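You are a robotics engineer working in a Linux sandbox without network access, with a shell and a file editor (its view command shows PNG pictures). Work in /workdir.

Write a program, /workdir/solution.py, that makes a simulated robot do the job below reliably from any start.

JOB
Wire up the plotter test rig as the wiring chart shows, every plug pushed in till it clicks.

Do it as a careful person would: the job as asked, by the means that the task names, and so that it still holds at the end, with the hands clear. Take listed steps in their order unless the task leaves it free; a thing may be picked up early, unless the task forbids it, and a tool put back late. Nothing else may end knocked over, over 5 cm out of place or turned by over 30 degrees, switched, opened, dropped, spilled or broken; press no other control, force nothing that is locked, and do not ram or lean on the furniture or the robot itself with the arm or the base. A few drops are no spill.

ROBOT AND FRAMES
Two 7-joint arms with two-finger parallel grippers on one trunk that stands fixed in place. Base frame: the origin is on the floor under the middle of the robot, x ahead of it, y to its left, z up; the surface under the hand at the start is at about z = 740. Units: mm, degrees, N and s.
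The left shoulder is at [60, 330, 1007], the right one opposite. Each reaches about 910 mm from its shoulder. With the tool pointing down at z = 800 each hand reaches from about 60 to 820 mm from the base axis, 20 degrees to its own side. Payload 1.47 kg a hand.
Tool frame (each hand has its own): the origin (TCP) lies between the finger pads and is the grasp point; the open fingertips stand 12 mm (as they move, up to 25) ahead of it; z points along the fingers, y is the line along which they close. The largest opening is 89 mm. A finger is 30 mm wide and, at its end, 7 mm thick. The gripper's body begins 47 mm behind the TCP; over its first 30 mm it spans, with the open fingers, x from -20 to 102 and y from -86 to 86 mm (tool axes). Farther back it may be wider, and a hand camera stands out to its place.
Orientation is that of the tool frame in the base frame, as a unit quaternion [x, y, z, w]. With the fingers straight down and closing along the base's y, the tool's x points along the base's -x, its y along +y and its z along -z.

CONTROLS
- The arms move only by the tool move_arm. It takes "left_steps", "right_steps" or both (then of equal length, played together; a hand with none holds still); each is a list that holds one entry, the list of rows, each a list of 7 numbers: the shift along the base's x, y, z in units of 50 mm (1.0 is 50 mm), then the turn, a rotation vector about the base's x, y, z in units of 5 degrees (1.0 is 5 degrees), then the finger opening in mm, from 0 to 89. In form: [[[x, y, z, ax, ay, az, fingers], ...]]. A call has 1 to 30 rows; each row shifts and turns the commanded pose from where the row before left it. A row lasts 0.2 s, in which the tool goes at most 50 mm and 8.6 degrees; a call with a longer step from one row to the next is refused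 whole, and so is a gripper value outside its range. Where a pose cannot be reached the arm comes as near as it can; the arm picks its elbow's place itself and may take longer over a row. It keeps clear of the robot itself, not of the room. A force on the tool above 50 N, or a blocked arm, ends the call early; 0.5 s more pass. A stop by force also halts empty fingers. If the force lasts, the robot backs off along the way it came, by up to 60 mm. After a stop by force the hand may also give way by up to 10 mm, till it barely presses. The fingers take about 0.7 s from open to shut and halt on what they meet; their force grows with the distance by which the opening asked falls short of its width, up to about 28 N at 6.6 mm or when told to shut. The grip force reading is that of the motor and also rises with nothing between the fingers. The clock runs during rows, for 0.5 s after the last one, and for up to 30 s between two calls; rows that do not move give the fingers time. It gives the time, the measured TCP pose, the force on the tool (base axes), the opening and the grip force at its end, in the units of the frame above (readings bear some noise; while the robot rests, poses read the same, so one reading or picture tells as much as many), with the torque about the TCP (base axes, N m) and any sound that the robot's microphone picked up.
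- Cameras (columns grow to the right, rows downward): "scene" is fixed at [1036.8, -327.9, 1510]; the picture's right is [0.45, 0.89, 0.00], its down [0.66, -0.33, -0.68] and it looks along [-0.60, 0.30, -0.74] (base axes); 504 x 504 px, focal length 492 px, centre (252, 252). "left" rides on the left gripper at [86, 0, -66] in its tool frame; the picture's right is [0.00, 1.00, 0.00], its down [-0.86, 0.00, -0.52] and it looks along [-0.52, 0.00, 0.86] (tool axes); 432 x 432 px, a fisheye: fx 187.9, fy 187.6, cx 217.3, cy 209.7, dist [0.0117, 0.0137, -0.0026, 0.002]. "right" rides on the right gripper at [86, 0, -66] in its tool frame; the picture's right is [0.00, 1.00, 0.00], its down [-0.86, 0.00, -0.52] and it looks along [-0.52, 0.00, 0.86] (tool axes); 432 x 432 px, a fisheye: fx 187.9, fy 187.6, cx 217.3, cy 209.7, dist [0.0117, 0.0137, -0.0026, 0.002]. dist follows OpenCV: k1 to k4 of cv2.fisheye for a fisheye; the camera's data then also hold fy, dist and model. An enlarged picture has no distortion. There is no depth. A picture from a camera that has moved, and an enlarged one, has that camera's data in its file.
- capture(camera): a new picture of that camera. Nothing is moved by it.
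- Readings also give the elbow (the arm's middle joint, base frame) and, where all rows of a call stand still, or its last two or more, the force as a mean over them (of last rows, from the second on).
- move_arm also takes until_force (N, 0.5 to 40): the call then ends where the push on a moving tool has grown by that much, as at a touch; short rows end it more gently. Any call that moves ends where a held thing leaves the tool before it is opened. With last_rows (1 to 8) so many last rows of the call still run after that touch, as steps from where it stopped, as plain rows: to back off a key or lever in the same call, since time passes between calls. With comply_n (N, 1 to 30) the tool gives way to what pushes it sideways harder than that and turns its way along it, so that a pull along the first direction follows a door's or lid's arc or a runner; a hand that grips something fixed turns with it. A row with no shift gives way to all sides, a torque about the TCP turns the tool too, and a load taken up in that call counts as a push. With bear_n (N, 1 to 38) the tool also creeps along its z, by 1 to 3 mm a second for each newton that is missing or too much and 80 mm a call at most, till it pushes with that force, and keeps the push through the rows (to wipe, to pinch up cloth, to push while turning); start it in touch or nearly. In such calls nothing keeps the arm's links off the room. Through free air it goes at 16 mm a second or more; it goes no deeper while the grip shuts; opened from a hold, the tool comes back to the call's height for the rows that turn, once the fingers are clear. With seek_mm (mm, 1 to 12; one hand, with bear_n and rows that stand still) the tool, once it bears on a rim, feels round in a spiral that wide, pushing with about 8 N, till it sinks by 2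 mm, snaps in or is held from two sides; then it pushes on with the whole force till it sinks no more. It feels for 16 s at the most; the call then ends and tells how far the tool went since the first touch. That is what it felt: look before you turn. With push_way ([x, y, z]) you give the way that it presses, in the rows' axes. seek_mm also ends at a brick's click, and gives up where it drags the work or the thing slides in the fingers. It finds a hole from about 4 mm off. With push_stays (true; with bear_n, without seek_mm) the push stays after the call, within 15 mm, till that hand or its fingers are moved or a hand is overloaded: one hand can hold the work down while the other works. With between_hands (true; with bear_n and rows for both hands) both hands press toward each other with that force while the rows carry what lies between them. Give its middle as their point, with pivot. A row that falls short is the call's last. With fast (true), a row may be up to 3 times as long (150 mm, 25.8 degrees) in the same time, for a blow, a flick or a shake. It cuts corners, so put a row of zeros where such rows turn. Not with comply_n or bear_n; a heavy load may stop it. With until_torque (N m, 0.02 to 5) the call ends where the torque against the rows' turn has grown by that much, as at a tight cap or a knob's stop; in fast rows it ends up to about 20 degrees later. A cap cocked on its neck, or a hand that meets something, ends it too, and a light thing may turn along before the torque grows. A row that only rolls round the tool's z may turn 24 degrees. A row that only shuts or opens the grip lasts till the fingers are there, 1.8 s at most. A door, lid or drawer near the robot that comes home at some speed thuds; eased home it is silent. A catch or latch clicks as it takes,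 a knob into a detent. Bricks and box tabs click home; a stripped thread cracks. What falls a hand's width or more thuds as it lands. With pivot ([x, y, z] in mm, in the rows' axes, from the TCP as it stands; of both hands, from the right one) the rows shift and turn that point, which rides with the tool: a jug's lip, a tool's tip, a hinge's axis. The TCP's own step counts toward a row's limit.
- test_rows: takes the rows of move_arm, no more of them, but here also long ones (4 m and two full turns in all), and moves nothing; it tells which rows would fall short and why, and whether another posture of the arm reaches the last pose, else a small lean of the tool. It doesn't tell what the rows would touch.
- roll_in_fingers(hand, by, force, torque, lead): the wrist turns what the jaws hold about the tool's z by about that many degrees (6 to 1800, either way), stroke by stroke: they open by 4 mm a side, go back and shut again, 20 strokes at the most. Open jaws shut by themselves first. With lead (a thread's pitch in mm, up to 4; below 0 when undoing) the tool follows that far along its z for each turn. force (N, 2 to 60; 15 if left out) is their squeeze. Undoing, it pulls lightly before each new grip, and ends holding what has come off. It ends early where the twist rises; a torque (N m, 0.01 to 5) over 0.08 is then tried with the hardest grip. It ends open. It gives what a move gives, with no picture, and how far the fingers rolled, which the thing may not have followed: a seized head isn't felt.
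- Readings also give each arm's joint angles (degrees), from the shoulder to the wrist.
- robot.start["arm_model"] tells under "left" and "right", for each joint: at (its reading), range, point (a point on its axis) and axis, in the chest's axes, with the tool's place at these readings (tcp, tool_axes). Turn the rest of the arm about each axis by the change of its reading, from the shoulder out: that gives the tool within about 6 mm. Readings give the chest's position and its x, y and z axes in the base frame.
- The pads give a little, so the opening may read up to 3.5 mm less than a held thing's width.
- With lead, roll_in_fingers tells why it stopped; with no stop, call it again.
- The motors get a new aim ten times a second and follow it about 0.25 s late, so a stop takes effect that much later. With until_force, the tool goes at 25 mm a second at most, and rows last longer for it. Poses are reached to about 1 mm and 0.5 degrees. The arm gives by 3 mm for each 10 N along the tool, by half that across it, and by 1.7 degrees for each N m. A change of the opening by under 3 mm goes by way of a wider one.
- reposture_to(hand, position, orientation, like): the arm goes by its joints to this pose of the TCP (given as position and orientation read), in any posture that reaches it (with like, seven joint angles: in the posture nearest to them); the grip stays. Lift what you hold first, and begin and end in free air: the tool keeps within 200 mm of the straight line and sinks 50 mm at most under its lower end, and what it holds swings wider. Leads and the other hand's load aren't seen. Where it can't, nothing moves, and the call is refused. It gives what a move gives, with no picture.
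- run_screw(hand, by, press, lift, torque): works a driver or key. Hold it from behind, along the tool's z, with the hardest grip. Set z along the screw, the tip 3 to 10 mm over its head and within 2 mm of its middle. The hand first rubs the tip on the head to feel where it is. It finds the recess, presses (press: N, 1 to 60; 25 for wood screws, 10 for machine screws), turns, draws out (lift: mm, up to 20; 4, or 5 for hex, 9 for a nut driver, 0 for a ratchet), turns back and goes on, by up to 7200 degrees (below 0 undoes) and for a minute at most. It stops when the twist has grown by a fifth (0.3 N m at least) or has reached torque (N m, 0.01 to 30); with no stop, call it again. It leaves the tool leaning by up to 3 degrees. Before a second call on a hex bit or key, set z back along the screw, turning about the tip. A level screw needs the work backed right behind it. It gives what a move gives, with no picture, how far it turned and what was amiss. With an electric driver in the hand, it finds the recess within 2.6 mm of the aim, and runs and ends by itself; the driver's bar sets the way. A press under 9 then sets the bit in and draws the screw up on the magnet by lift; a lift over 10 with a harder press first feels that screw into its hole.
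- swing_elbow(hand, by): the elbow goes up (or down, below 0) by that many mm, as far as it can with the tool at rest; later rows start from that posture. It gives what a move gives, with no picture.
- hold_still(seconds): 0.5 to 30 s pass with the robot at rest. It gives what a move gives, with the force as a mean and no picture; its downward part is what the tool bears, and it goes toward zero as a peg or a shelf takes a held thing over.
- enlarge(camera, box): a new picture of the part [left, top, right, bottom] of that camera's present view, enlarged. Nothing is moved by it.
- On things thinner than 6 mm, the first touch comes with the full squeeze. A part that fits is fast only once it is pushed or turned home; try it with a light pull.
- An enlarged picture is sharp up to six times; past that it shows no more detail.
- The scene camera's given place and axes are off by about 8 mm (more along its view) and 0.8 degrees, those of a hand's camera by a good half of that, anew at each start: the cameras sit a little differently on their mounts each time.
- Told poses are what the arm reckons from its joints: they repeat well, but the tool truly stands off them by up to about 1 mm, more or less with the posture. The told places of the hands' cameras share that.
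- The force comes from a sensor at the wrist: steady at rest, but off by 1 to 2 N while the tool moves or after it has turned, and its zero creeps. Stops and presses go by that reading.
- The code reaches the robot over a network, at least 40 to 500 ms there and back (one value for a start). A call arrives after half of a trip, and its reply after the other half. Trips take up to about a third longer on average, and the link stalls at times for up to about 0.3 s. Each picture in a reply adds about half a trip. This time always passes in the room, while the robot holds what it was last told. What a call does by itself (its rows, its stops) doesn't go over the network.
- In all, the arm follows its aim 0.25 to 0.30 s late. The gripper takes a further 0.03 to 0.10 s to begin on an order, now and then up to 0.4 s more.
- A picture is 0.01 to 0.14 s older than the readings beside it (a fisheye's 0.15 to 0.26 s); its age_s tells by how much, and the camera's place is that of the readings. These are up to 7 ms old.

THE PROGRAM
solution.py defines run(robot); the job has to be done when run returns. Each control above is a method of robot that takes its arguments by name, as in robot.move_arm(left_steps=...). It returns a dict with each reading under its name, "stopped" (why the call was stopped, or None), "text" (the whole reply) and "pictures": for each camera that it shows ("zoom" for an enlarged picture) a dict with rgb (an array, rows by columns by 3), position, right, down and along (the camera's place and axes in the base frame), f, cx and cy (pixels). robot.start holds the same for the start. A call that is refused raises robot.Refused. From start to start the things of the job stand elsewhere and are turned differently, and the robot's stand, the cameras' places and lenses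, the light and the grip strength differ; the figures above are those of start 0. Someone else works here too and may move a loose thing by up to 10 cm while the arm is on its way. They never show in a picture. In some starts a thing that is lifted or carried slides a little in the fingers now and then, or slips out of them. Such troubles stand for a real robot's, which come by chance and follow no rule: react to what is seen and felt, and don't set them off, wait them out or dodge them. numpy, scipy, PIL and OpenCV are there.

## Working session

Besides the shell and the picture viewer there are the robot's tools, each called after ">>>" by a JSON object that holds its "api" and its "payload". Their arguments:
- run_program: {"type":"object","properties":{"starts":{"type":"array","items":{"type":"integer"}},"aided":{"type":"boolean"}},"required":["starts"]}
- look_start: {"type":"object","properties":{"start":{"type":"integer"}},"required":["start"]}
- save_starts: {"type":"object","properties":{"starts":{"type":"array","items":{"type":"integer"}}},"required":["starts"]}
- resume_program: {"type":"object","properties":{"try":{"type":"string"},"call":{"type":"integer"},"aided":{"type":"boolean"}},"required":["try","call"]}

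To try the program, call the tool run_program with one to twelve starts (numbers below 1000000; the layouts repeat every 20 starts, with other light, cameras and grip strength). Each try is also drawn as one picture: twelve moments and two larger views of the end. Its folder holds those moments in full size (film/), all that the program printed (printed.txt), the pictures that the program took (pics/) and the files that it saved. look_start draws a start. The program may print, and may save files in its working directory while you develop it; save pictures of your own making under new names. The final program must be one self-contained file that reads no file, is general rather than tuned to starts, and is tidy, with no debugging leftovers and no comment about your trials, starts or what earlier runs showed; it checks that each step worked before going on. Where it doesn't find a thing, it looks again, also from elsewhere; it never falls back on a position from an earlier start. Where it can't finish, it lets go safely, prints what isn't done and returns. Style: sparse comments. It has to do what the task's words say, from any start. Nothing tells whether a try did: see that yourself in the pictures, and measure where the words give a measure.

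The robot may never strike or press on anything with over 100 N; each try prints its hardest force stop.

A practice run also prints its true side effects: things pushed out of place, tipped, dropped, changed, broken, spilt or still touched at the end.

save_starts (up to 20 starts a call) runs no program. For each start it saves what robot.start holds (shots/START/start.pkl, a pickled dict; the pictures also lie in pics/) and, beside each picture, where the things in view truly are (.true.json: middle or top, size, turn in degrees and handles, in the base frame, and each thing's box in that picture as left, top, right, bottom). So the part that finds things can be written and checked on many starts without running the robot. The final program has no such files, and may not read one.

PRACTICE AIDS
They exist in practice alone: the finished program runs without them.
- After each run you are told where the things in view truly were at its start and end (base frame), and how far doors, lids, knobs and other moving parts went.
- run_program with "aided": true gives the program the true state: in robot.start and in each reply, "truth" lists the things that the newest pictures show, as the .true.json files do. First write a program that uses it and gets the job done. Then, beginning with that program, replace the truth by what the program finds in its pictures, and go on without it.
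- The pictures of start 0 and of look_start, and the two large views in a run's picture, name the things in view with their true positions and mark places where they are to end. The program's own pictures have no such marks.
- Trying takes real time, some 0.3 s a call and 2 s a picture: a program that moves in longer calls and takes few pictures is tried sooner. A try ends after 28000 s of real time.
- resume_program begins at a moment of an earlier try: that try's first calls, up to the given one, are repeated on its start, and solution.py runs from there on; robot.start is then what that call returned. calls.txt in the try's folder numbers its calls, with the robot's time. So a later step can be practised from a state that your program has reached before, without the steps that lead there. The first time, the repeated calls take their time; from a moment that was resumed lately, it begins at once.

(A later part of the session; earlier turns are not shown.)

```bash
cd /workdir && ls && cat build.sh && wc -l src/*.py && cat src/g_job.py
```

```text
body1.py
build.sh
col.py
debug.py
dev.py
e1.py
e10.py
e2.py
e3.py
e4.py
e5.py
e6.py
e7.py
e8.py
e9.py
ed.py
elb.py
eq.py
eres.py
geo.py
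lg.sh
mkres.py
mkres2.py
mont.py
ol.sh
olc.sh
old
ov.py
p24.py
p24b.py
p27.py
p28.py
p33.py
p34.py
p35.py
p36.py
p37.py
p38.py
p39.py
p40.py
pics
reach.py
rep.py
rigs.pkl
runs
shots
solution.py
src
st.sh
start0
t1.py
t10.py
t11.py
t12.py
t13.py
t14.py
t15.py
t16.py
t17.py
t18.py
t19.py
t2.py
t20.py
t21.py
t3.py
t4.py
t5.py
t6.py
t7.py
t8.py
t9.py
v
xlib.py
#!/bin/sh
cd /workdir
if [ "$1" = final ]; then cat src/*.py > solution.py; else cat src/*.py debug.py $2 > solution.py; fi
python3 -c "import solution" && wc -l solution.py
  161 src/a_base.py
  171 src/b_rig.py
  158 src/c_plug.py
   72 src/cc_cable.py
  217 src/d_arm.py
   62 src/e_grip.py
  162 src/f_job.py
  500 src/g_job.py
 1503 total
    # ------------------------------------------------------------ looking at the leads

    def plugs_in(self, views, colour):
        """What may be loose plugs of that colour, as (score, pose), best first."""
        x, y = self.rig.at[:2]
        found = distinct([item for view in views
                          for item in lying_plugs(view, colour, (x - 370, x + 345), (y - 370, y + 30))])
        seats = np.reshape([self.seat(socket).at for socket in self.seated_of(colour)], (-1, 3))
        seats = on_ray(seats, views[0], LYING_Z)
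        return [(score, plug) for score, plug in found if distances(plug.at, seats) > 12
                and (self.rig.local(plug.at)[1] < -6 or abs(self.rig.local(plug.at)[0]) > 295)]

    def close_look(self, colour, guess, size=45):
        """The lying plug nearest to the guess in an enlarged picture, or None, and that picture."""
        view = self.left.look_at(guess.at + lattice([-size, size], [-size, size], [0]))
        x, y = guess.at[:2]
        found = [plug for _, plug in lying_plugs(view, colour, (x - 40, x + 40), (y - 40, y + 40))]
        starts = sorted(found, key=lambda plug: length(plug.at - guess.at))[:1] + [guess]
        fits = [fit_plug(view, colour, Pose(np.array([*start.at[:2], TABLE_Z + z]),
                                            turn([0, 0, heading(start.axes[:, 1])]) @ turn([0, roll, 0])),
                         [6, 6, 1.5, 8, 8, 15])
                for start in starts for z, roll in ((PLUG_HEIGHT / 2, 0), (PLUG_WIDTH / 2, 90))]
        plug, support = max(fits, key=lambda fit: fit[1])
        return Pose(plug.at, turn([0, 0, heading(plug.axes[:, 1])])) if support > 0.55 else None, view

    def cables_in(self, views, x_range, y_range):
        sheet = Sheet(self.rig, x_range, y_range, 1.5)
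        return {colour: cable_points(views, colour, sheet, [boot_of(self.seat(s)) for s in self.seated_of(colour)],
                                     self.lying) for colour in COLOURS}

    def overview(self, x):
        """Enlarged pictures of the table from above that place, leaving out what is far from it."""
        self.left.opening = 89.0
        self.travel(self.left, self.lookout(x), 880)
        patches = [lattice(xs, ys, [0]) for xs in ([-340, -80], [-135, 135], [80, 340])
                   for ys in ([-380, -160], [-215, 0]) if abs(np.mean(xs) - x) < 250]
        return [self.left.look_at(self.rig.world(patch), rest=patch is patches[0]) for patch in patches]

    def missing(self, colour):
        """How many of the lead's plugs are neither seated nor known to lie somewhere."""
        return 2 - len(self.lying[colour] + self.seated_of(colour))

    def check_plugs(self, views, colour):
        """Look closely at what may be plugs of that colour, and note those that are."""
        plugs = self.lying[colour]
        for _, guess in self.plugs_in(views, colour)[:4]:
            if self.missing(colour) and distances(guess.at, [known.at for known in plugs]) > 8:
                plug, _ = self.close_look(colour, guess)
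                if plug and distances(plug.at, [known.at for known in plugs]) > 11:
                    plugs.append(plug)

    def look_over(self, colour):
        """Find all loose plugs and cables; the plugs of this colour are checked closely."""
        views = self.overview(0)
        for other in COLOURS:
            count = (2 - len(self.seated_of(other))) * (other != colour)
            found = self.plugs_in(views, other)[:count] if count else []
            self.lying[other] = [plug for score, plug in found if score > 0.8]
        for x in (0, -170, 110):
            if self.missing(colour):
                self.check_plugs(self.overview(x) if x else views, colour)
        self.cables = self.cables_in(views, (-320, 335), (-390, -9))

    def look_again(self, colour, seen):
        """The plug and the cables round it, from close above."""
        plug, view = self.close_look(colour, seen)
        if plug is None:
            raise Trouble(f"the {colour} plug is no longer where it was seen")
        self.lying[colour] = [plug] + [other for other in self.lying[colour]
                                       if distances(other.at, [seen.at, plug.at]) > 11]
        x, y, _ = self.rig.local(plug.at)
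        for other, points in self.cables_in([view], (x - 50, x + 50), (y - 50, min(y + 50, -9))).items():
            old = self.cables[other]
            self.cables[other] = np.vstack([points, old[~view.sees(old) | (distances(old, plug.at) > 50)]])
        return plug

    def other_cables(self, colour):
        return np.vstack([points for other, points in self.cables.items() if other != colour])

    def fixed_cables(self, colour):
        return np.vstack([np.zeros((0, 3)), *(points for other, points in self.cables.items()
                                              if other != colour and self.seated_of(other))])

    def is_crossed(self, colour):
        """Whether another cable may lie over this lead."""
        own = np.vstack([self.cables[colour], *(plug.world(SPINE) for plug in self.lying[colour])])
        return colour != self.on_top and distances(own, self.other_cables(colour)).min(initial=np.inf) < 5

    def is_right_one(self, colour, plug):
        """A lead keeps the bend in which it lies, and coils if its plugs are seated crosswise."""
        points = self.cables[colour]
        return sweep(plug, points) <= min((sweep(other, points) for other in self.lying[colour]
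                                           if other is not plug), default=0)

    # ------------------------------------------------------------ choosing a grip

    def fits_socket(self, hold, socket, spare=0.0, room=4.0):
        """Whether the left hand can bring a plug that it holds so into the socket."""
        tools = [tool_for(self.seat(socket, back), hold) for back in (0, STANDOFF)]
        obstacles = self.obstacles(but=self.seat(socket))
        return all(self.left.spare(tool) > spare and obstacles.room(tool, 24) > room for tool in tools)

    def free_grips(self, colour, thing, size, options, arms):
        """Those grips on the thing that an arm reaches with the hand clear of all else."""
        obstacles = self.obstacles(True, None if size == CABLE else thing)
        others, fixed = self.other_cables(colour), self.fixed_cables(colour)
        if size != CABLE and distances(thing.world(SPINE - [0, 8, 0]), fixed).min() < 4:
            return
        own, others = (points[distances(points, thing.at) < 80] for points in (self.cables[colour], others))
        for option, arm in itertools.product(options, arms):
            grip = table_grip(arm, thing, size, *option)
            if (arm.reaches(grip.tool) and (size == CABLE or pad_share(grip.hold) > 0.22)
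                    and not fouls(grip, own, others)
                    and grip.tool.world(hand_points(grip.opening))[:, 2].min() > TABLE_Z + option[0] - 0.1
                    and all(obstacles.room(grip.tool.moved(-up * grip.tool.axes[:, 2]), grip.opening) > 2
                            for up in (0, 15, 30, 50))):
                yield grip

    def plugging_grip(self, colour, plug, socket):
        grips = self.free_grips(colour, plug, PLUG, PLUGGING_GRIPS, [self.left])
        return next((grip for grip in grips if self.fits_socket(grip.hold, socket)), None)

    def shifting_grip(self, colour, plug):
        return next(self.free_grips(colour, plug, PLUG, SHIFTING_GRIPS, [self.left, self.right]), None)

    def tries(self, thing, within=8.0):
        return sum(distances(place, thing.at) < within for place in self.tried)

    # ------------------------------------------------------------ picking up and setting down

    def hover(self, colour, grip):
        """Bring the hand over the thing and see that it is still there."""
        if grip.arm is self.right:
            self.travel(self.left, LEFT_PARK, 1060)
        grip.arm.opening = 40.0
        above = grip.tool.moved(-70 * grip.tool.axes[:, 2])
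        self.travel(grip.arm, above, min(above.at[2], 860))
        around = grip.tool.then(grip.hold).at + lattice(range(-20, 21), range(-20, 21), [0])
        if coloured([grip.arm.look_at(around)], around, colour).mean() < 0.03:
            raise Trouble(f"the {colour} lead is no longer where it was seen")

    def close_on(self, colour, grip, count=1):
        """Come down and shut the fingers on the thing, or on up to count such things."""
        arm = grip.arm
        arm.opening = grip.opening
        way = [grip.tool.moved(-up * grip.tool.axes[:, 2]) for up in (60, 20)]
        if length(turn_vector(arm.pose.axes @ grip.tool.axes.T)) > 15:
            self.travel(arm, way[0])
        arm.move(*way, stride=20, within=0.8)
        if arm.feel(grip.tool) > 4.0:
            raise Trouble("the fingers came down on something")
        arm.set_fingers(0.0)
        if not grip.width - 3.6 < arm.gap < count * grip.width + 1.2:
            raise Trouble(f"the fingers closed to {arm.gap:.0f} mm, not {grip.width:.0f}")
        self.held = colour, grip

    def take(self, colour, plug, choose):
        """Grip the lying plug as choose says and lift it; False if it was lying on its side."""
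        self.tried.append(plug.at)
        grip = choose(plug)
        self.hover(colour, grip)
        if grip.arm is self.left:
            plug = self.look_again(colour, plug)
            grip = choose(plug)
            if grip is None or grip.arm is not self.left:
                raise Trouble(f"the {colour} plug cannot be gripped where it lies")
        self.close_on(colour, grip)
        self.lying[colour] = [other for other in self.lying[colour] if other is not plug]
        square = grip.arm.gap > PLUG_WIDTH - 1.5
        if not square:
            roll = TOPPLING_ROLL * (-1) ** (self.setbacks[colour] + len(self.tried) // 2)
            self.held = colour, grip._replace(hold=Pose(grip.hold.at, turn([roll, 0, 0]) @ grip.hold.axes))
        back = grip.arm.pose.moved(-18 * plug.axes[:, 1] + 8 * UP)
        if grip.arm.spare(back) < 0 or distances(plug.world([0, NOSE_END, 0]), self.other_cables(colour)) > 15:
            back = grip.arm.pose.moved(8 * UP)
        grip.arm.move(back, back.moved(15 * UP), stride=8)
        return square

    def clear_places(self, colour, near):
        """Poses in which the left hand could take a plug of that colour squarely, best first."""
        places = self.rig.world(lattice(range(-252, 220, 6), range(-250, -64, 12), [PLUG_HEIGHT / 2]))
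        spine = places[:, None] + lattice([0], range(-30, 21, 10), [0]) @ self.rig.axes.T
        cables = self.other_cables(colour)
        low = cables[:, 2] < TABLE_Z + 6
        plugs = [plug.world(SPINE) for found in self.lying.values() for plug in found]
        cost = length(places - near) + 80 * (distances(places, self.tried) < 15)
        for points, needed, weight in ((cables[low], 14, 30), (cables[low], 26, 4), (cables[~low], 36, 40),
                                       (plugs, 42, 40)):
            cost += weight * np.maximum(needed - distances(spine, points).min(1), 0)
        for socket in self.seated_of(colour):
            cost += 1e4 * (distances(places, boot_of(self.seat(socket))) > CABLE_LENGTH - 90)
        poses = (Pose(place, self.rig.axes) for place in places[np.argsort(cost)])
        return (pose for pose in poses if self.left.spare(tool_for(pose, hold_of(11, 20))) > 10)

    def set_down(self, tool):
        """Lower the hand toward that pose until it touches, and let go."""
        arm = self.held[1].arm
        arm.move(tool.moved(20 * UP), stride=10)
        arm.feel(tool.moved(-6 * UP), 4.0)
        arm.move(arm.pose.moved(2 * UP))
        self.let_go(arm)

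    def lay_down(self):
        """Set what is held down in a clear place."""
        colour, grip = self.held
        arm, obstacles = grip.arm, self.obstacles(True)
        for place in self.clear_places(colour, arm.pose.then(grip.hold).at):
            tool = tool_for(place, grip.hold)
            if arm.reaches(tool, 5) and obstacles.room(tool, 28) > 3:
                self.travel(arm, tool.moved(45 * UP), tool.at[2] + 45, 20)
                return self.set_down(tool)
        raise Trouble("there is no place to set the plug down")

    def let_go(self, arm):
        """Open the fingers, draw them back and spread them; the right hand goes out of the way."""
        if arm.opening == 0:
            arm.set_fingers(arm.gap + 10)
        held, self.held = self.held, None
        arm.move(arm.pose.moved(-45 * arm.pose.axes[:, 2]), stride=15)
        obstacles = self.obstacles()
        openings = [wide for wide in (40.0, 60.0, 80.0) if obstacles.room(arm.pose, wide) > 5]
        arm.set_fingers(max([arm.opening, *openings]))
        if held and held[1].width == CABLE_WIDTH:
            arm.shed(held[0])
        if arm is self.right:
            self.travel(arm, RIGHT_PARK, 900)

    def shift(self, colour):
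        """Move one of the lead's plugs to a clear place; tells whether one could be gripped."""
        for plug in self.lying[colour]:
            if self.tries(plug) < 2 and self.shifting_grip(colour, plug):
                self.take(colour, plug, lambda seen: self.shifting_grip(colour, seen))
                self.lay_down()
                return True
        return False

    def upright(self, x, y, z, yaw):
        """The pose, fingers straight down, that has the held thing there and about so headed."""
        grip = self.held[1]
        tool = tool_for(self.placed(x, y, z, yaw), grip.hold)
        twist = np.clip(grip.arm.twist(tool), -EASY_TWIST, EASY_TWIST)
        return Pose(tool.at, attitude(grip.arm.middle_yaw(tool.at) + twist))

    def hoist(self, hanging):
        """Lift the held lead from among the others, and lay it on top of them with its plugs to the left."""
        colour, grip = self.held
        arm, thing = grip.arm, grip.arm.pose.then(grip.hold)
        (x, y, _), yaw, top = self.rig.local(thing.at), heading(thing.axes[:, 1]), hanging + 60
        landing = np.array([LANDING_X, LANDING_Y + 30 * (self.setbacks[colour] % 3)])
        # well inside the table, for another lead may come along and drop off
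        columns = np.linspace([x, np.clip(y, -250, -120)], landing, 11)[1:]
        column = next((xy for xy in columns if arm.spare(self.upright(*xy, top, yaw)) > -130), landing)
        self.lying[colour] = []
        arm.move(arm.pose.moved(40 * UP), self.upright(*column, 0.6 * top, yaw), self.upright(*column, top, yaw),
                 self.upright(*landing, top, 0), stride=18)
        arm.play(np.zeros((10, 6)))
        end = landing + [min(0.85 * hanging, 230), 0]
        arm.move(self.upright(*landing, hanging + 10, 0), self.upright(*end, 35, 0), stride=15)
        self.on_top = colour
        self.set_down(self.upright(*end, 4, 0))

    def fetch(self, colour):
        """Take a loose lead by its middle and lay it out afresh; tells whether it could be gripped."""
        points = self.cables[colour]
        if not len(points):
            return False
        ends = [plug.at for plug in self.lying[colour]] or [points[points[:, 1].argmax()]]
        spots = points[(points[:, 2] < TABLE_Z + 6) & (distances(points, ends) > 42)
                       & (self.rig.local(points)[:, 1] > TABLE_FRONT)]
        spots = spots[np.argsort(np.abs(distances(spots, ends) - CABLE_LENGTH / 2))][::8]
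        for strands, near in itertools.product((1, 2), spots):
            spot = straight_stretch(points, near, strands)
            if spot is None or self.tries(spot, 15):
                continue
            for grip in self.free_grips(colour, spot, CABLE, CABLE_GRIPS, [self.left, self.right]):
                self.tried.append(spot.at)
                self.hover(colour, grip)
                self.close_on(colour, grip, strands)
                self.hoist(HANGING - min(1.1 * distances(spot.at, ends), HANGING / 2))
                return True
        return False

    # ------------------------------------------------------------ plugging in

    def measure_hold(self, view):
        """Note where the plug now is in the left hand; tells whether that is much as before."""
        colour, grip = self.held
        tool = self.left.pose
        doubt = [3, 5, 5, 10, 8 if self.left.gap > PLUG_WIDTH + 1.5 else 1, 1.5]
        best = (None, 0.0)
        for along, pitch in lattice([0, -4, 4, -8, 8, -12], [0, -12, 12, -25, 25]):
            fit = fit_plug(view, colour, tool.then(grip.hold), doubt, "sides", [0, along, 0, pitch, 0, 0])
            best = max(best, fit, key=lambda item: item[1])
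            if best[1] > 0.85:
                break
        if best[1] < 0.6:
            raise Trouble(f"the {colour} plug is not seen between the fingers")
        hold = tool.inverse().then(best[0])
        self.held = colour, grip._replace(hold=hold)
        return length(hold.at - grip.hold.at) < 4 and length(turn_vector(hold.axes @ grip.hold.axes.T)) < 5

    def check_gap(self):
        """A plug that rolls between the fingers changes their gap."""
        gap, by_corners = self.left.gap, self.held[1].width == PLUG_DIAGONAL
        if (gap < PLUG_DIAGONAL - 0.5) if by_corners else (gap > PLUG_WIDTH + 0.8):
            raise Trouble("the plug has rolled in the fingers")

    def line_up(self, socket):
        """Look at plug and socket together; gives the plug's pose when it is home."""
        front = front_of(self.rig, self.xs[socket])
        for _ in range(3):
            self.left.move(tool_for(self.seat(socket, STANDOFF), self.hold), stride=15)
            self.check_gap()
            view = self.left.look_at(np.vstack([self.left.pose.then(self.hold).world(SIGNS * [14, 30, 10]),
                                                front.world(SIGNS * [14, 12, 0])]))
            as_before = self.measure_hold(view)
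            if pad_share(self.hold) < 0.12 or not self.fits_socket(self.hold, socket, -6, 0):
                raise Trouble("the plug has slid too far in the fingers")
            if as_before:
                break
        seen = find_socket(view, front, socket < 4, 4)
        return self.seat(socket).moved(0 if seen is None else seen - front.at)

    @property
    def hold(self):
        return self.held[1].hold

    def push_home(self):
        """Push the held plug in, feeling for the hole; tells whether it clicked."""
        before = len(self.left.sounds)
        self.left.play(np.zeros((3, 6)), bear_n=15, seek_mm=4, push_way=self.rig.axes[:, 1].tolist())
        sounds = self.left.sounds[before:]
        return sounds.rfind("snap") > sounds.rfind("pop")

    def plug_in(self, socket):
        """Carry the held plug to the socket, push it in till it clicks and let it go."""
        standoff = tool_for(self.seat(socket, STANDOFF), self.hold)
        self.travel(self.left, standoff, standoff.at[2] + 30, 20)
        for _ in range(3):
            home = self.line_up(socket)
            near = home.moved(-(NOSE_END - BODY_END + 3) * home.axes[:, 1])
            self.left.move(tool_for(near, self.hold), stride=10, within=0.8)
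            self.check_gap()
            if self.push_home():
                self.seated.add(socket)
                self.tried.clear()
                return self.let_go(self.left)
            self.left.move(self.left.pose.moved(-20 * home.axes[:, 1]), stride=5)
        raise Trouble("the plug does not go in")

    def is_far(self, socket):
        return self.left.spare(tool_for(self.seat(socket, STANDOFF), hold_of(11, 19, 10))) < 4

    def hold_for(self, socket):
        """The plainest hold with which the left hand works at that socket."""
        if self.is_far(socket):
            holds = [hold_of(10, 16, tilt, roll) for roll in (37, 39, 35, 33, 41, 31, 43, 45) for tilt in (8, 3, 14)]
        else:
            holds = [hold_of(11, 18, tilt) for tilt in (5, 10, 15)]
        hold = next((hold for hold in holds if self.fits_socket(hold, socket, 4, 2.5)), None)
        if hold is None:
            raise Trouble("a socket is out of reach")
        return hold

    def unplug(self, socket, bound_for):
        """Draw the plug out of the socket with the hold that it needs for the other one."""
        hold = self.hold_for(bound_for)
        width = PLUG_DIAGONAL if self.is_far(bound_for) else PLUG_WIDTH
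        grip = Grip(self.left, tool_for(self.seat(socket), hold), width + 11, hold, width)
        self.left.opening = grip.opening
        self.travel(self.left, grip.tool.moved(-60 * grip.tool.axes[:, 2]))
        self.close_on(self.wanted[socket], grip)
        self.seated.discard(socket)
        sounds = self.left.sounds
        self.left.move(self.left.pose.moved(-STANDOFF * self.rig.axes[:, 1]), stride=4)
        self.left.sounds = sounds

    def take_out(self, socket):
        self.unplug(socket, socket)
        self.lay_down()
        self.on_top = None

    def check_sockets(self):
        """Look at the seated plugs; one that is not home no longer counts."""
        self.left.sounds = self.right.sounds = ""
        self.left.opening = 89.0
        self.travel(self.left, self.lookout(), 880)
        for socket in sorted(self.seated):
            seat = self.seat(socket)
            view = self.left.look_at(seat.world(SIGNS * 30))
            plug, support = fit_plug(view, self.wanted[socket], seat, [1.5, 5, 0.3, 3, 3, 3], "nose")
            if support < 0.5 or abs(seat.local(plug.at)[1]) > 3:
                self.seated.discard(socket)

    # ------------------------------------------------------------ the order of work

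    def leads_to_do(self):
        """Far sockets come first, while there is room for the slanted hand at the controller."""
        devices = sorted(range(4, 8), key=lambda s: (not self.is_far(s), self.xs[s] < 0, -abs(self.xs[s])))
        return [colour for colour in (self.wanted[socket] for socket in devices)
                if len(self.seated_of(colour)) < 2 and self.setbacks[colour] < MOST_SETBACKS]

    def rearrange(self, colour, must):
        """Change how the lead lies, so that its next plug can be taken; tells whether that was done."""
        seated = self.seated_of(colour)
        if not seated:
            return self.fetch(colour) or (must and self.shift(colour))
        if self.is_crossed(colour) or len(self.tried) > 2 or not self.shift(colour):
            self.take_out(seated[0])
        return True

    def pick(self, colour, socket):
        """Take a plug for the socket, or else rearrange the lead; tells whether one is held."""
        self.look_over(colour)
        seated = self.seated_of(colour)
        ready = [plug for plug in self.lying[colour] if self.plugging_grip(colour, plug, socket)]
        first = [plug for plug in ready if not self.tries(plug) and (seated or self.is_right_one(colour, plug))]
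        free = colour == self.on_top or (len(ready + seated) == 2 and not self.is_crossed(colour))
        if not (first and free) and self.rearrange(colour, not first):
            self.setbacks[colour] += 1
            return False
        if not first:
            self.tried.clear()
            raise Trouble(f"the {colour} lead cannot be gripped where it lies")
        if not self.take(colour, first[0], lambda seen: self.plugging_grip(colour, seen, socket)):
            raise Trouble(f"the {colour} plug was lying on its side")
        self.on_top = colour
        return True

    def advance(self, colour):
        """Plug in one end of the lead, the right one first, or do what has to come before that.

        A far socket is reached only with a slanted grip, which the table leaves no room for:
        the lead's socket on the controller holds the plug while the hand takes that grip.
        """
        own, device = self.sockets_of(colour)
        by_way_of = device not in self.seated and self.is_far(device)
        socket = own if by_way_of else max({own, device} - self.seated, key=lambda s: self.xs[s])
        if by_way_of and own - 1 in self.seated:
            return self.take_out(own - 1)
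        if socket not in self.seated:
            if not self.pick(colour, socket):
                return
            self.plug_in(socket)
        if by_way_of:
            self.unplug(own, device)
            self.plug_in(device)

    def recover(self):
        """Set down what is held and bring both hands into free air."""
        for _ in range(2):
            try:
                if self.held and self.held[1].arm.holds:
                    self.lay_down()
            except self.troubles as trouble:
                print(f"Could not set it down: {trouble}.")
        self.held = None
        for arm in (self.left, self.right):
            try:
                if arm.pose.at[2] < 860 or arm.opening == 0 or (
                        arm is self.right and length(arm.pose.at - RIGHT_PARK.at) > 20):
                    self.let_go(arm)
            except self.troubles:
                arm.stuck = True
            if arm.stuck:
                arm.unwind()

    def wire(self):
        troubled = False
        for _ in range(MOST_STEPS):
            colour = None
            try:
                if troubled:
                    self.recover()
                    troubled = False
                if "pop" in self.left.sounds + self.right.sounds or not self.leads_to_do():
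                    self.check_sockets()
                if not self.leads_to_do():
                    return
                colour = self.leads_to_do()[0]
                self.advance(colour)
            except self.troubles as trouble:
                print(f"Trying again: {trouble}.")
                troubled = True
                if colour:
                    self.setbacks[colour] += 1
        self.recover()


def run(robot):
    job = Job(robot)
    try:
        job.survey()
        job.wire()
        job.travel(job.left, LEFT_HOME)
    except job.troubles as trouble:
        print(f"Stopped: {trouble}.")
    left_over = [colour for colour in COLOURS if len(job.seated_of(colour)) < 2]
    if left_over:
        print("Not fully plugged in:", ", ".join(left_over))
```

```bash
cd /workdir && cat src/f_job.py
```

```text
# ---------------------------------------------------------------- the job

LOOKOUTS = [(480, 0, 1080), (450, 150, 1130), (450, -130, 1080), (570, 20, 1130)]
SURVEY_ANGLES = [(0, 25, 0), (35, 20, 0), (0, 10, -20), (0, -5, 0), (0, 10, 30), (-35, 20, 0)]
LEFT_HOME = Pose(np.array([440.0, 0.0, 1120.0]), attitude())
LEFT_PARK = Pose(np.array([330.0, 440.0, 1130.0]), attitude(20))
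RIGHT_PARK = Pose(np.array([330.0, -540.0, 1080.0]), attitude(60))
SEATED = Pose(np.array([0.0, -BODY_END - 0.5, SOCKET_Z]), np.eye(3))
LANDING_X, LANDING_Y, TABLE_FRONT = -260.0, -230.0, -345.0  # in the rig's frame
HANGING = 475.0  # how far a lead hangs down from one end
STANDOFF, MOST_STEPS, MOST_SETBACKS = 31.0, 100, 20


class Job:
    """Sockets 0 to 3 are the controller's and 4 to 7 the devices', each from left to right."""

    def __init__(self, robot):
        self.troubles = (Trouble, robot.Refused, ValueError, cv2.error)
        self.left, self.right = Arm(robot, "left", LEFT_HOME), Arm(robot, "right", RIGHT_PARK)
        self.rig = None
        self.xs = CONTROLLER_X
        self.wanted = {}
        self.seated = set()
        self.lying = {colour: [] for colour in COLOURS}
        self.cables = {}
        self.held = None
        self.on_top = None
        self.tried = []
        self.setbacks = dict.fromkeys(COLOURS, 0)

    # ------------------------------------------------------------ where things are

    def seat(self, socket, back=0.0):
        """The pose of a plug that is home in the socket, or that much short of it."""
        return self.rig.then(SEATED.moved([self.xs[socket], -back, 0]))

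    def placed(self, x, y, z, yaw=0.0):
        return self.rig.then(Pose(np.array([x, y, z], float), turn([0, 0, yaw])))

    def sockets_of(self, colour):
        """The lead's socket on the controller and that on its device."""
        return sorted(socket for socket in self.wanted if self.wanted[socket] == colour)

    def seated_of(self, colour):
        return [socket for socket in self.sockets_of(colour) if socket in self.seated]

    def obstacles(self, lying=False, but=None):
        boxes = [(self.rig, (-295, -8, -20), (295, 100, 9)), (self.rig, (-83, 0, 0), (83, 80, 78)),
                 (self.rig, (-75, 10, 0), (75, 70, 88)),
                 (chart_plane(self.rig), (-290, 0, -20), (290, 310, 10))]
        for x in self.xs[4:]:
            boxes += [(self.rig, (x - 30, 0, 0), (x + 30, 80, 67)), (self.rig, (x - 26, 9, 0), (x + 26, 70, 131))]
        plugs = [(self.seat(socket), 20) for socket in self.seated]
        if lying:
            plugs += [(plug, 2) for found in self.lying.values() for plug in found]
        for plug, stub in plugs:
            if but is None or length(plug.at - but.at) > 11:
                boxes += [(plug, (-8, -BODY_END, -6.5), (8, BODY_END, 6.5)),
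                          (plug, (-4.5, BOOT_END - stub, -4), (4.5, NOSE_END, 4))]
        return Obstacles(boxes)

    def travel(self, arm, goal, least_z=0.0, stride=35.0):
        """Go to the goal by the lowest way that keeps the hand off the rig."""
        if arm is self.left and arm.spare(goal) < 90:
            arm.raise_elbow()  # stretched out, the upper arm passes close by the chart
        obstacles, start, opening = self.obstacles(), arm.pose, max(arm.opening, arm.gap)
        needed = min(10, *(obstacles.room(end, opening) - 1 for end in (start, goal)))
        for z in np.maximum([0, 860, 900, 940, 990, 1060], least_z):
            way = [end.moved(max(z - end.at[2], 0) * UP) for end in (start, goal)] + [goal]
            way = way[bool(start.at[2] >= z):3 - bool(goal.at[2] >= z)]
            if all(obstacles.room(pose, opening) > needed for pose in arm.path(way, 15)):
                return arm.move(*way, stride=stride)
        raise Trouble("there is no free way for the hand")

    def lookout(self, x=0.0):
        """The pose from which the left camera looks straight down on the leads."""
        return self.rig.then(Pose(np.array([x, -30.0, 230.0]), attitude(0, -31)))

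    def face_corners(self, left, right):
        return self.rig.world(lattice([left, right], [0], [SOCKET_Z - 20, SOCKET_Z + 35]))

    def view_from(self, x, angles):
        """Look at the rig's front there, with the hand rolled further if the arm is too short."""
        (yaw, tilt, roll), point = angles, front_of(self.rig, x).at
        poses = [self.left.viewpoint(point, self.rig.axes @ attitude(yaw, tilt, roll + more), 220)
                 for more in range(0, 46, 5)]
        self.travel(self.left, next((pose for pose in poses if self.left.spare(pose) > 15), poses[-1]))

    # ------------------------------------------------------------ survey

    def find_rig(self):
        for place in LOOKOUTS:
            self.left.move(Pose(np.array(place, float), attitude()))
            self.rig = find_board(self.left.capture())
            if self.rig is not None:
                self.travel(self.left, self.lookout())
                self.rig = find_board(self.left.capture()) or self.rig
                return
        raise Trouble("the rig was not found")

    def measure_rig(self):
        """Find the controller's sockets from all sides, which also shows how the camera sits."""
        sightings = []
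        for angles in SURVEY_ANGLES:
            self.view_from(0, angles)
            view = self.left.look_at(self.face_corners(-95, 95))
            sightings += [(view, i, uv) for i, uv in find_controller_sockets(view, self.rig).items()]
            if len(sightings) >= 4:
                self.rig, self.left.fix, miss = adjust(self.rig, sightings)
        if len(sightings) < 12 or miss > 1:
            raise Trouble("the controller's sockets were not found")

    def read_rig(self):
        """Find the devices' sockets; gives the labels of all eight sockets."""
        numbers, devices = {}, {}
        for x, angles in ((0, (0, 25, 0)), (-90, (15, 20, 0)), (90, (-25, 20, 0)), (0, (0, 12, 0))):
            self.view_from(x, angles)
            if len(numbers) < 4:
                view = self.left.look_at(self.face_corners(-95, 95))
                labels = {i: socket_label(view, self.rig, at, True) for i, at in enumerate(CONTROLLER_X)}
                numbers.update({i: label for i, label in labels.items() if label is not None})
            for side in (-1, 1):
                if x * side >= 0 and len(devices) < 4:
                    view = self.left.look_at(self.face_corners(100 * side, 290 * side))
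                    for at in find_device_sockets(view, self.rig):
                        label = socket_label(view, self.rig, at, False)
                        if label is not None and all(abs(at - other) > 30 for other in devices):
                            devices[at] = label
            if len(numbers) == 4 and len(devices) == 4:
                self.xs = np.concatenate([CONTROLLER_X, sorted(devices)])
                return [numbers[i] for i in range(4)], [devices[at] for at in sorted(devices)]
        raise Trouble("not all sockets and their labels were found")

    def read_chart(self, numbers, names):
        corners = chart_plane(self.rig).world(lattice([-260, 0, 260], [60, 280], [0]))
        for x, y, tilt in ((0, 60, 20), (-60, 20, 25), (30, 0, 25), (-20, 90, 15)):
            self.travel(self.left, self.rig.then(Pose(np.array([x - 20, y, 360.0]), attitude(0, tilt))))
            rows = chart_rows(self.left.look_at(corners), self.rig)
            if len(rows) == 4:
                starts = pair_off([ends[0] for ends in rows.values()], numbers)
                finishes = pair_off([ends[1] for ends in rows.values()], names)
                if starts and finishes:
                    for colour, start, finish in zip(rows, starts, finishes):
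                        self.wanted[int(start)] = self.wanted[4 + int(finish)] = colour
                    return
        raise Trouble("the chart could not be read")

    def survey(self):
        self.right.unwind()
        self.left.unwind()
        for last in (False, False, True):
            try:
                self.find_rig()
                self.measure_rig()
                return self.read_chart(*self.read_rig())
            except self.troubles:
                if last:
                    raise
                if self.rig is not None:
                    self.recover()
```

```bash
cd /workdir && ls runs | tail -5 && ls runs/047* | head -30
```

```text
047_start226
047_start227
047_start228
047_start257
047_start309
runs/047_start220:
calls.txt
film
film.png
log.txt
pics
printed.txt
solution.py
state.pkl

runs/047_start221:
calls.txt
film
film.png
log.txt
pics
printed.txt
solution.py
state.pkl

runs/047_start222:
calls.txt
film
film.png
log.txt
pics
printed.txt
solution.py
state.pkl
```

```bash
cd /workdir && cat src/d_arm.py
```

```text
# ---------------------------------------------------------------- arms

FACING = np.array([[0.0, -1.0, 0.0], [-1.0, 0.0, 0.0], [0.0, 0.0, -1.0]])
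FINGERTIP, FINGER_HALF = 24.7, 15.0
HAND_LENGTH, WRIST_OFFSET, ARM_LENGTH = 247.0, 76.0, 640.0
WRIST_RANGE, EASY_TWIST, BODY_FRONT = 160.0, 125.0, 190.0
PICTURE_SIZE, SHARPEST_BOX, WIDEST_BOX = 432, 72, 230
BY_FINGERS = np.s_[225:335, 100:335]  # in the hand's picture


def attitude(yaw=0.0, tilt=0.0, roll=0.0):
    """Tool axes, fingers down and camera toward -y; tilt points them to +y, roll to +x."""
    return Rotation.from_euler("ZYX", [yaw, -roll, tilt], degrees=True).as_matrix() @ FACING


def hand_points(opening):
    """Points on the skin of the fingers, knuckles, body and camera, in the tool frame."""
    inner, across = opening / 2, np.linspace(-FINGER_HALF, FINGER_HALF, 5)
    half = np.vstack([lattice(across, [inner, inner + 7], [FINGERTIP, 20]),
                      lattice(across, [inner, inner + 7, inner + 13.5], [16.5, 8, 0, -10, -20]),
                      lattice([-6, 6], [inner / 2 + 37], [-28]), lattice([-6, 6], [61], [-41]),
                      lattice([-24, 0, 24], [0, 25, 51], [-47]),
                      lattice([-37, 0, 37], [0, 25, 51], [-72, -100, -140, -190, -240]),
                      lattice([70, 104], [22], [-50, -90])])
    return np.vstack([half, half * [1, -1, 1]])


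class Arm:
    def __init__(self, robot, side, home):
        self.robot, self.side, self.home, self.reading = robot, side, home, robot.start
        self.sign = 1 if side == "right" else -1
        self.shoulder = np.array([60.0, -330.0 * self.sign, 1007.0])
        self.opening = min(self.gap, 89.0)
        self.fix = np.zeros(6)
        self.lens = View(robot.start["pictures"][side], self.fix)
        self.mount = self.pose.inverse().then(self.lens.told)
        self.sounds = ""
        self.stuck = False

    @property
    def pose(self):
        return Pose(np.array(self.reading[self.side + "_position"], float),
                    Rotation.from_quat(self.reading[self.side + "_orientation"]).as_matrix())

    @property
    def gap(self):
        return float(self.reading[self.side + "_finger_gap"])

    @property
    def holds(self):
        return self.opening == 0 and self.gap > 0.8

    def middle_yaw(self, place):
        """The yaw that has the wrist in the middle of its range there."""
        return heading(place - self.shoulder) + 180

    def angles(self, tool):
        yaw, roll, tilt = Rotation.from_matrix(tool.axes @ FACING).as_euler("ZYX", degrees=True)
        middle = self.middle_yaw(tool.at)
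        return np.array([middle + wrap(yaw - middle), tilt, -roll])

    def twist(self, tool):
        return self.angles(tool)[0] - self.middle_yaw(tool.at)

    def spare(self, tool):
        """By how many mm the arm is longer than it need be to put the tool there."""
        x, y, z = tool.local(self.shoulder) + [0, 0, HAND_LENGTH]
        if abs(self.twist(tool)) > WRIST_RANGE:
            return -np.inf
        return ARM_LENGTH - np.hypot(z, np.hypot(x, y) - WRIST_OFFSET)

    def reaches(self, tool, spare=0.0):
        """Whether the arm is long enough, with its wrist clear of the robot's body."""
        return self.spare(tool) > spare and tool.world([0, 0, -HAND_LENGTH])[0] > BODY_FRONT

    def leaning(self, tool):
        """The pose with the hand leant toward the shoulder as far as it takes to reach it."""
        axis, wanted = unit(np.cross(UP, self.shoulder - tool.at)), np.interp(tool.at[2], [860, 1000], [-7, 20])
        best = tool
        for angle in range(2, 81, 2):
            if not -np.inf < self.spare(best) < wanted:
                break
            best = max(best, Pose(tool.at, turn(axis * angle) @ tool.axes), key=self.spare)
        return best

    def between(self, goals, stride):
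        """Poses a row apart from here through the goals, never turning past the wrist's ends."""
        poses = [self.pose]
        for goal in goals:
            start = poses[-1]
            first, last = self.angles(start), self.angles(goal)
            count = int(np.ceil(max(length(goal.at - start.at) / stride,
                                    np.abs(last - first).sum() / min(8.0, stride), 1) - 1e-6))
            poses += [Pose(start.at + share * (goal.at - start.at), attitude(*first + share * (last - first)))
                      for share in np.arange(1, count + 1) / count]
        return poses[1:]

    def path(self, goals, stride=35.0):
        return self.between([self.leaning(pose) for pose in self.between(goals, stride)], stride)

    def play(self, steps, **options):
        """Run rows of (shift, turn); tells why they were stopped, or None."""
        rows = [[*map(float, step / np.repeat([50, 5], 3)), float(self.opening)] for step in steps]
        for first in range(0, len(rows), 30):
            self.reading = self.robot.move_arm(**{self.side + "_steps": [rows[first:first + 30]]}, **options)
            self.sounds += f" {self.reading.get('heard') or ''}"
            if self.reading["stopped"]:
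                break
        return self.reading["stopped"]

    def follow(self, poses, **options):
        return self.play([np.concatenate([b.at - a.at, turn_vector(b.axes @ a.axes.T)])
                          for a, b in zip([self.pose, *poses], poses)], **options)

    def move(self, *goals, stride=35.0, within=None):
        """Go through free air; with within, trim the last pose to that many mm."""
        poses = self.path(goals, stride)
        stopped = self.follow(poses)
        if stopped and "left the tool" in stopped and self.holds:
            reached = np.argmin([length(pose.at - self.pose.at) for pose in poses])
            stopped = self.follow(self.path(poses[reached:], stride + 1))
        for _ in range(3):
            if stopped or not within or length(self.pose.at - goals[-1].at) <= within:
                break
            stopped = self.follow(self.path(goals[-1:]))
        if stopped or length(self.pose.at - poses[-1].at) > 8:
            self.stuck |= not stopped
            raise Trouble(f"the {self.side} arm did not get there ({stopped or 'it fell short'})")

    def unwind(self):
        """Rise and go home by the joints, with the elbow up and the wrist in the middle of its range."""
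        if self.pose.at[2] < 960:
            self.follow(self.path([self.pose.moved((970 - self.pose.at[2]) * UP)]))
        like = [self.sign * (heading(self.home.at - self.shoulder) + 90), -20, 0, 115, 0, 85,
                -self.sign * self.twist(self.home)]
        try:
            self.reading = self.robot.reposture_to(
                hand=self.side, position=self.home.at.tolist(), like=list(map(float, like)),
                orientation=Rotation.from_matrix(self.home.axes).as_quat().tolist())
        except self.robot.Refused:
            self.move(self.home)
        self.stuck = False

    def raise_elbow(self):
        """Swing the elbow to the top if it leans outward."""
        outward = unit(np.cross(self.pose.world([0, 0, -HAND_LENGTH]) - self.shoulder, UP)) * self.sign
        if (self.reading[self.side + "_elbow"] - self.shoulder) @ outward > 25:
            self.reading = self.robot.swing_elbow(hand=self.side, by=200)

    def feel(self, goal, force=5.0):
        """Go gently until something is touched; tells how far short of the goal that was."""
        self.follow(self.path([goal], 5.0), until_force=force)
        return length(self.pose.at - goal.at)

    def set_fingers(self, opening):
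        self.opening = opening
        self.play(np.zeros((1, 6)))

    def capture(self):
        self.play(np.zeros((1, 6)))
        return View(self.robot.capture(camera=self.side)["pictures"][self.side], self.fix)

    def carries(self, colour):
        """Whether a cable hangs on the hand: its colour stays by the fingers as the hand turns."""
        start, stays = self.pose, True
        turned = turn([0, 0, -np.copysign(35, self.twist(start))]) @ start.axes
        for axes in (start.axes, turned, turned @ turn([0, 12, 0])):
            self.move(Pose(start.at, axes))
            seen = tint(self.capture().rgb[BY_FINGERS], colour) > 1
            stays &= cv2.dilate(seen.astype(np.uint8), disc(2)) > 0
            if stays.sum() < 200:
                return False
        return True

    def shed(self, colour):
        """Rise, and tip off a loop of the lead that has caught on a finger."""
        high = self.pose.moved(150 * UP)
        for tilt in (40, -40, 55):
            self.move(high)
            if not self.carries(colour):
                return
            self.move(Pose(high.at, high.axes @ turn([0, tilt, 0])))
            for opening in (25.0, 89.0):
                self.set_fingers(opening)

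    def look_at(self, points, rest=True):
        """An enlarged picture that takes in these points."""
        if rest:
            self.play(np.zeros((1, 6)))
        camera = self.pose.then(self.mount).then(Pose(self.fix[:3], turn(self.fix[3:])))
        uv = self.lens.pixels(camera.local(points))
        half = np.clip((uv.max(0) - uv.min(0)).max(), SHARPEST_BOX, WIDEST_BOX) / 2
        middle = np.clip((uv.max(0) + uv.min(0)) / 2, half, PICTURE_SIZE - half)
        box = [int(round(edge)) for edge in (*middle - half, *middle + half)]
        return View(self.robot.enlarge(camera=self.side, box=box)["pictures"]["zoom"], self.fix)

    def viewpoint(self, point, axes, distance):
        """The tool's pose from which its camera sees the point, clear of the fingers."""
        sight = turn([0, 8, 0]) @ self.mount.axes[:, 2]
        return Pose(point - axes @ (self.mount.at + distance * sight), axes)


class Obstacles:
    """Boxes that the hand keeps off, each a pose with its lower and upper corner."""

    def __init__(self, boxes):
        self.at = np.array([pose.world(np.add(low, high) / 2) for pose, low, high in boxes])
        self.axes = np.array([pose.axes for pose, _, _ in boxes])
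        self.half = np.array([np.subtract(high, low) / 2 for _, low, high in boxes])

    def room(self, tool, opening):
        """The least distance of the hand from any box; below 0 inside one."""
        local = (tool.world(hand_points(opening))[None] - self.at[:, None]) @ self.axes
        outside = np.abs(local) - self.half[:, None]
        return float((length(np.maximum(outside, 0)) + np.minimum(outside.max(-1), 0)).min())
```

```bash
cd /workdir/runs/047_start220 && cat printed.txt | head -40; sed -n 275,296p calls.txt | cut -c1-260; grep -n "" log.txt | sed -n 1,10p | cut -c1-200; wc log.txt; ls pics | wc -l; ls film; cat ../../debug.py
```

```text
FORCE 284 right [-22.9, 0.4, -1.6]
Trying again: the right arm did not get there (it fell short).
Could not set it down: the right arm did not get there (it fell short).
seated [0, 1, 2, 3, 4, 5, 6, 7] t 773
275 425.0 s move_arm
276 426.2 s move_arm
277 427.3 s move_arm
278 428.5 s move_arm
279 430.4 s move_arm
280 432.0 s move_arm
281 439.1 s move_arm
282 443.5 s move_arm
283 446.4 s move_arm
284 452.8 s move_arm
285 454.4 s move_arm
286 455.6 s move_arm
287 457.1 s move_arm
288 459.5 s move_arm
289 460.7 s move_arm
290 462.1 s move_arm
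291 463.6 s move_arm
292 465.4 s move_arm
293 467.3 s move_arm
294 468.5 s move_arm
295 469.7 s move_arm
296 470.1 s capture
1:>survey []
2:  #1 reposture_to 
3:  #2 reposture_to 
4:  >find_rig []
5:    #3 t8 l n2 [480.9, -0.2, 1079.8] F [-3.4, -0.2, 3.0] g 88.8     el [147, 260, 1283]
6:    #5 capture 
7:    #6 t12 l n5 [538.7, 73.2, 970.7] F [-4.7, -0.8, 4.3] g 88.8     el [144, 299, 1291]
8:    #8 capture 
9:  >measure_rig []
10:    #9 t17 l n8 [542.0, 46.1, 903.6] F [-1.8, 0.5, 1.8] g 88.8     el [210, 192, 1224]
  820  7469 49171 log.txt
310
00_0s.png
01_25s.png
02_63s.png
03_98s.png
04_147s.png
05_189s.png
06_262s.png
07_326s.png
08_453s.png
09_560s.png
10_727s.png
11_773s.png


# ---- development only
import time as _time, traceback as _tb, builtins as _b, pickle as _pk
np.set_printoptions(precision=1, suppress=True, linewidth=200)
_LOG = []
_N = [0]
def _log(*a):
    _LOG.append(" ".join(str(x) for x in a))
def _fmt(x):
    if isinstance(x, Pose):
        return f"P({x.at} {turn_vector(x.axes)})"
    if isinstance(x, Grip):
        return f"G({x.arm.side} {x.tool.at} {x.arm.angles(x.tool)} o{x.opening:.0f} h{x.hold.at} sp{x.arm.spare(x.tool):.0f})"
    if callable(x): return "fn"
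    if isinstance(x, Arm): return x.side
    if isinstance(x, View): return "V"
    if isinstance(x, (list, tuple)): return "[" + ", ".join(_fmt(i) for i in x) + "]"
    if isinstance(x, np.ndarray) and x.size > 12: return "A"
    if isinstance(x, float): return f"{x:.2f}"
    return str(x)
_D = [0]
def _wrap(cls, name):
    f = getattr(cls, name, None)
    if f is None: return
    def g(self, *a, **k):
        _log("  " * _D[0] + f">{name}", _fmt(a))
        _D[0] += 1
        try:
            r = f(self, *a, **k)
        except Exception as e:
            _log("  " * _D[0] + f"!{name}", e)
            raise
        finally:
            _D[0] -= 1
        if r is not None: _log("  " * _D[0] + f"<{name}", _fmt(r))
        return r
    setattr(cls, name, g)
for _n in [n for n in vars(Job) if callable(getattr(Job, n)) and not n.startswith("_") and n not in
           "seat placed sockets_of seated_of obstacles travel lookout face_corners view_from fits_socket free_grips is_far leads_to_do read_chart read_rig plugs_in cables_in other_cables fixed_cables future_cables tries clear_places hold_for upright is_right_one overview missing".split()]:
    _wrap(Job, _n)
_fit = fit_plug
def fit_plug(*a, **k):
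    r = _fit(*a, **k)
    if _LOG and _LOG[-1].lstrip().startswith("fits"): _LOG[-1] += f" {r[1]:.2f}"
    else: _log("  " * _D[0] + f"fits {r[1]:.2f}")
    return r
class _Robot:
    def __init__(s, r): s._r = r; s.start = r.start; s.Refused = r.Refused
    def __getattr__(s, n):
        def g(**k):
            _N[0] += 1
            r = getattr(s._r, n)(**k)
            if n == "move_arm":
                for h in ("left", "right"):
                    if np.linalg.norm(r[h + "_contact_force"]) > 22: print("FORCE", _N[0], h, r[h + "_contact_force"])
                h = "left" if "left_steps" in k else "right"
                rows = k[h + "_steps"][0]
                if len(rows) > 1 or any(rows[0][:6]) or r["stopped"] or r.get("heard") or abs(r[h + "_finger_gap"] - rows[0][6]) > 2:
                    _log("  " * _D[0] + f"#{_N[0]} t{r['clock']:.0f} {h[0]} n{len(rows)}", r[h + "_position"], "F", r[h + "_contact_force"], "g", r[h + "_finger_gap"],
                         [x for x in k if not x.endswith("steps")] or "", (r["stopped"] or "")[:150], r.get("heard") or "", r.get(f"the {h} tool went since the first touch") or "",
                         "el", [round(v) for v in r[h + "_elbow"]])
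            else:
                _log("  " * _D[0] + f"#{_N[0]} {n}", (r["left_position"], r["left_elbow"], r["stopped"], r["left_finger_gap"]) if n == "swing_elbow" else "")
            return r
        return g
_init = Job.__init__
_J = []
def _i(self, robot):
    _init(self, robot); _J.append(self)
Job.__init__ = _i
MOST_STEPS = 45
_run = run
def run(robot):
    try:
        _run(_Robot(robot))
    except Exception:
        print(_tb.format_exc()[-900:])
    j = _J[0]
    print("seated", sorted(j.seated), "t", round(j.left.reading["clock"]))
    _log("rig", _fmt(j.rig), j.xs, j.left.fix.round(2).tolist(), j.wanted)
    open("log.txt", "w").write("\n".join(_LOG) + "\n")
    _pk.dump(dict(rig=j.rig and tuple(j.rig), xs=j.xs, fix=j.left.fix, wanted=j.wanted), open("state.pkl", "wb"))
def _carries(self, colour):
    start, stays, n = self.pose, True, []
    turned = turn([0, 0, -np.copysign(35, self.twist(start))]) @ start.axes
    for axes in (start.axes, turned, turned @ turn([0, 12, 0])):
        self.move(Pose(start.at, axes))
        seen = tint(self.capture().rgb[BY_FINGERS], colour) > 1
        stays &= cv2.dilate(seen.astype(np.uint8), disc(2)) > 0
        n.append(int(stays.sum()))
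        if stays.sum() < 200: break
    _log("carries", self.side, colour, n)
    if n[-1] >= 200: print("CARRIES", self.side, colour, n)
    return n[-1] >= 200
Arm.carries = _carries
```

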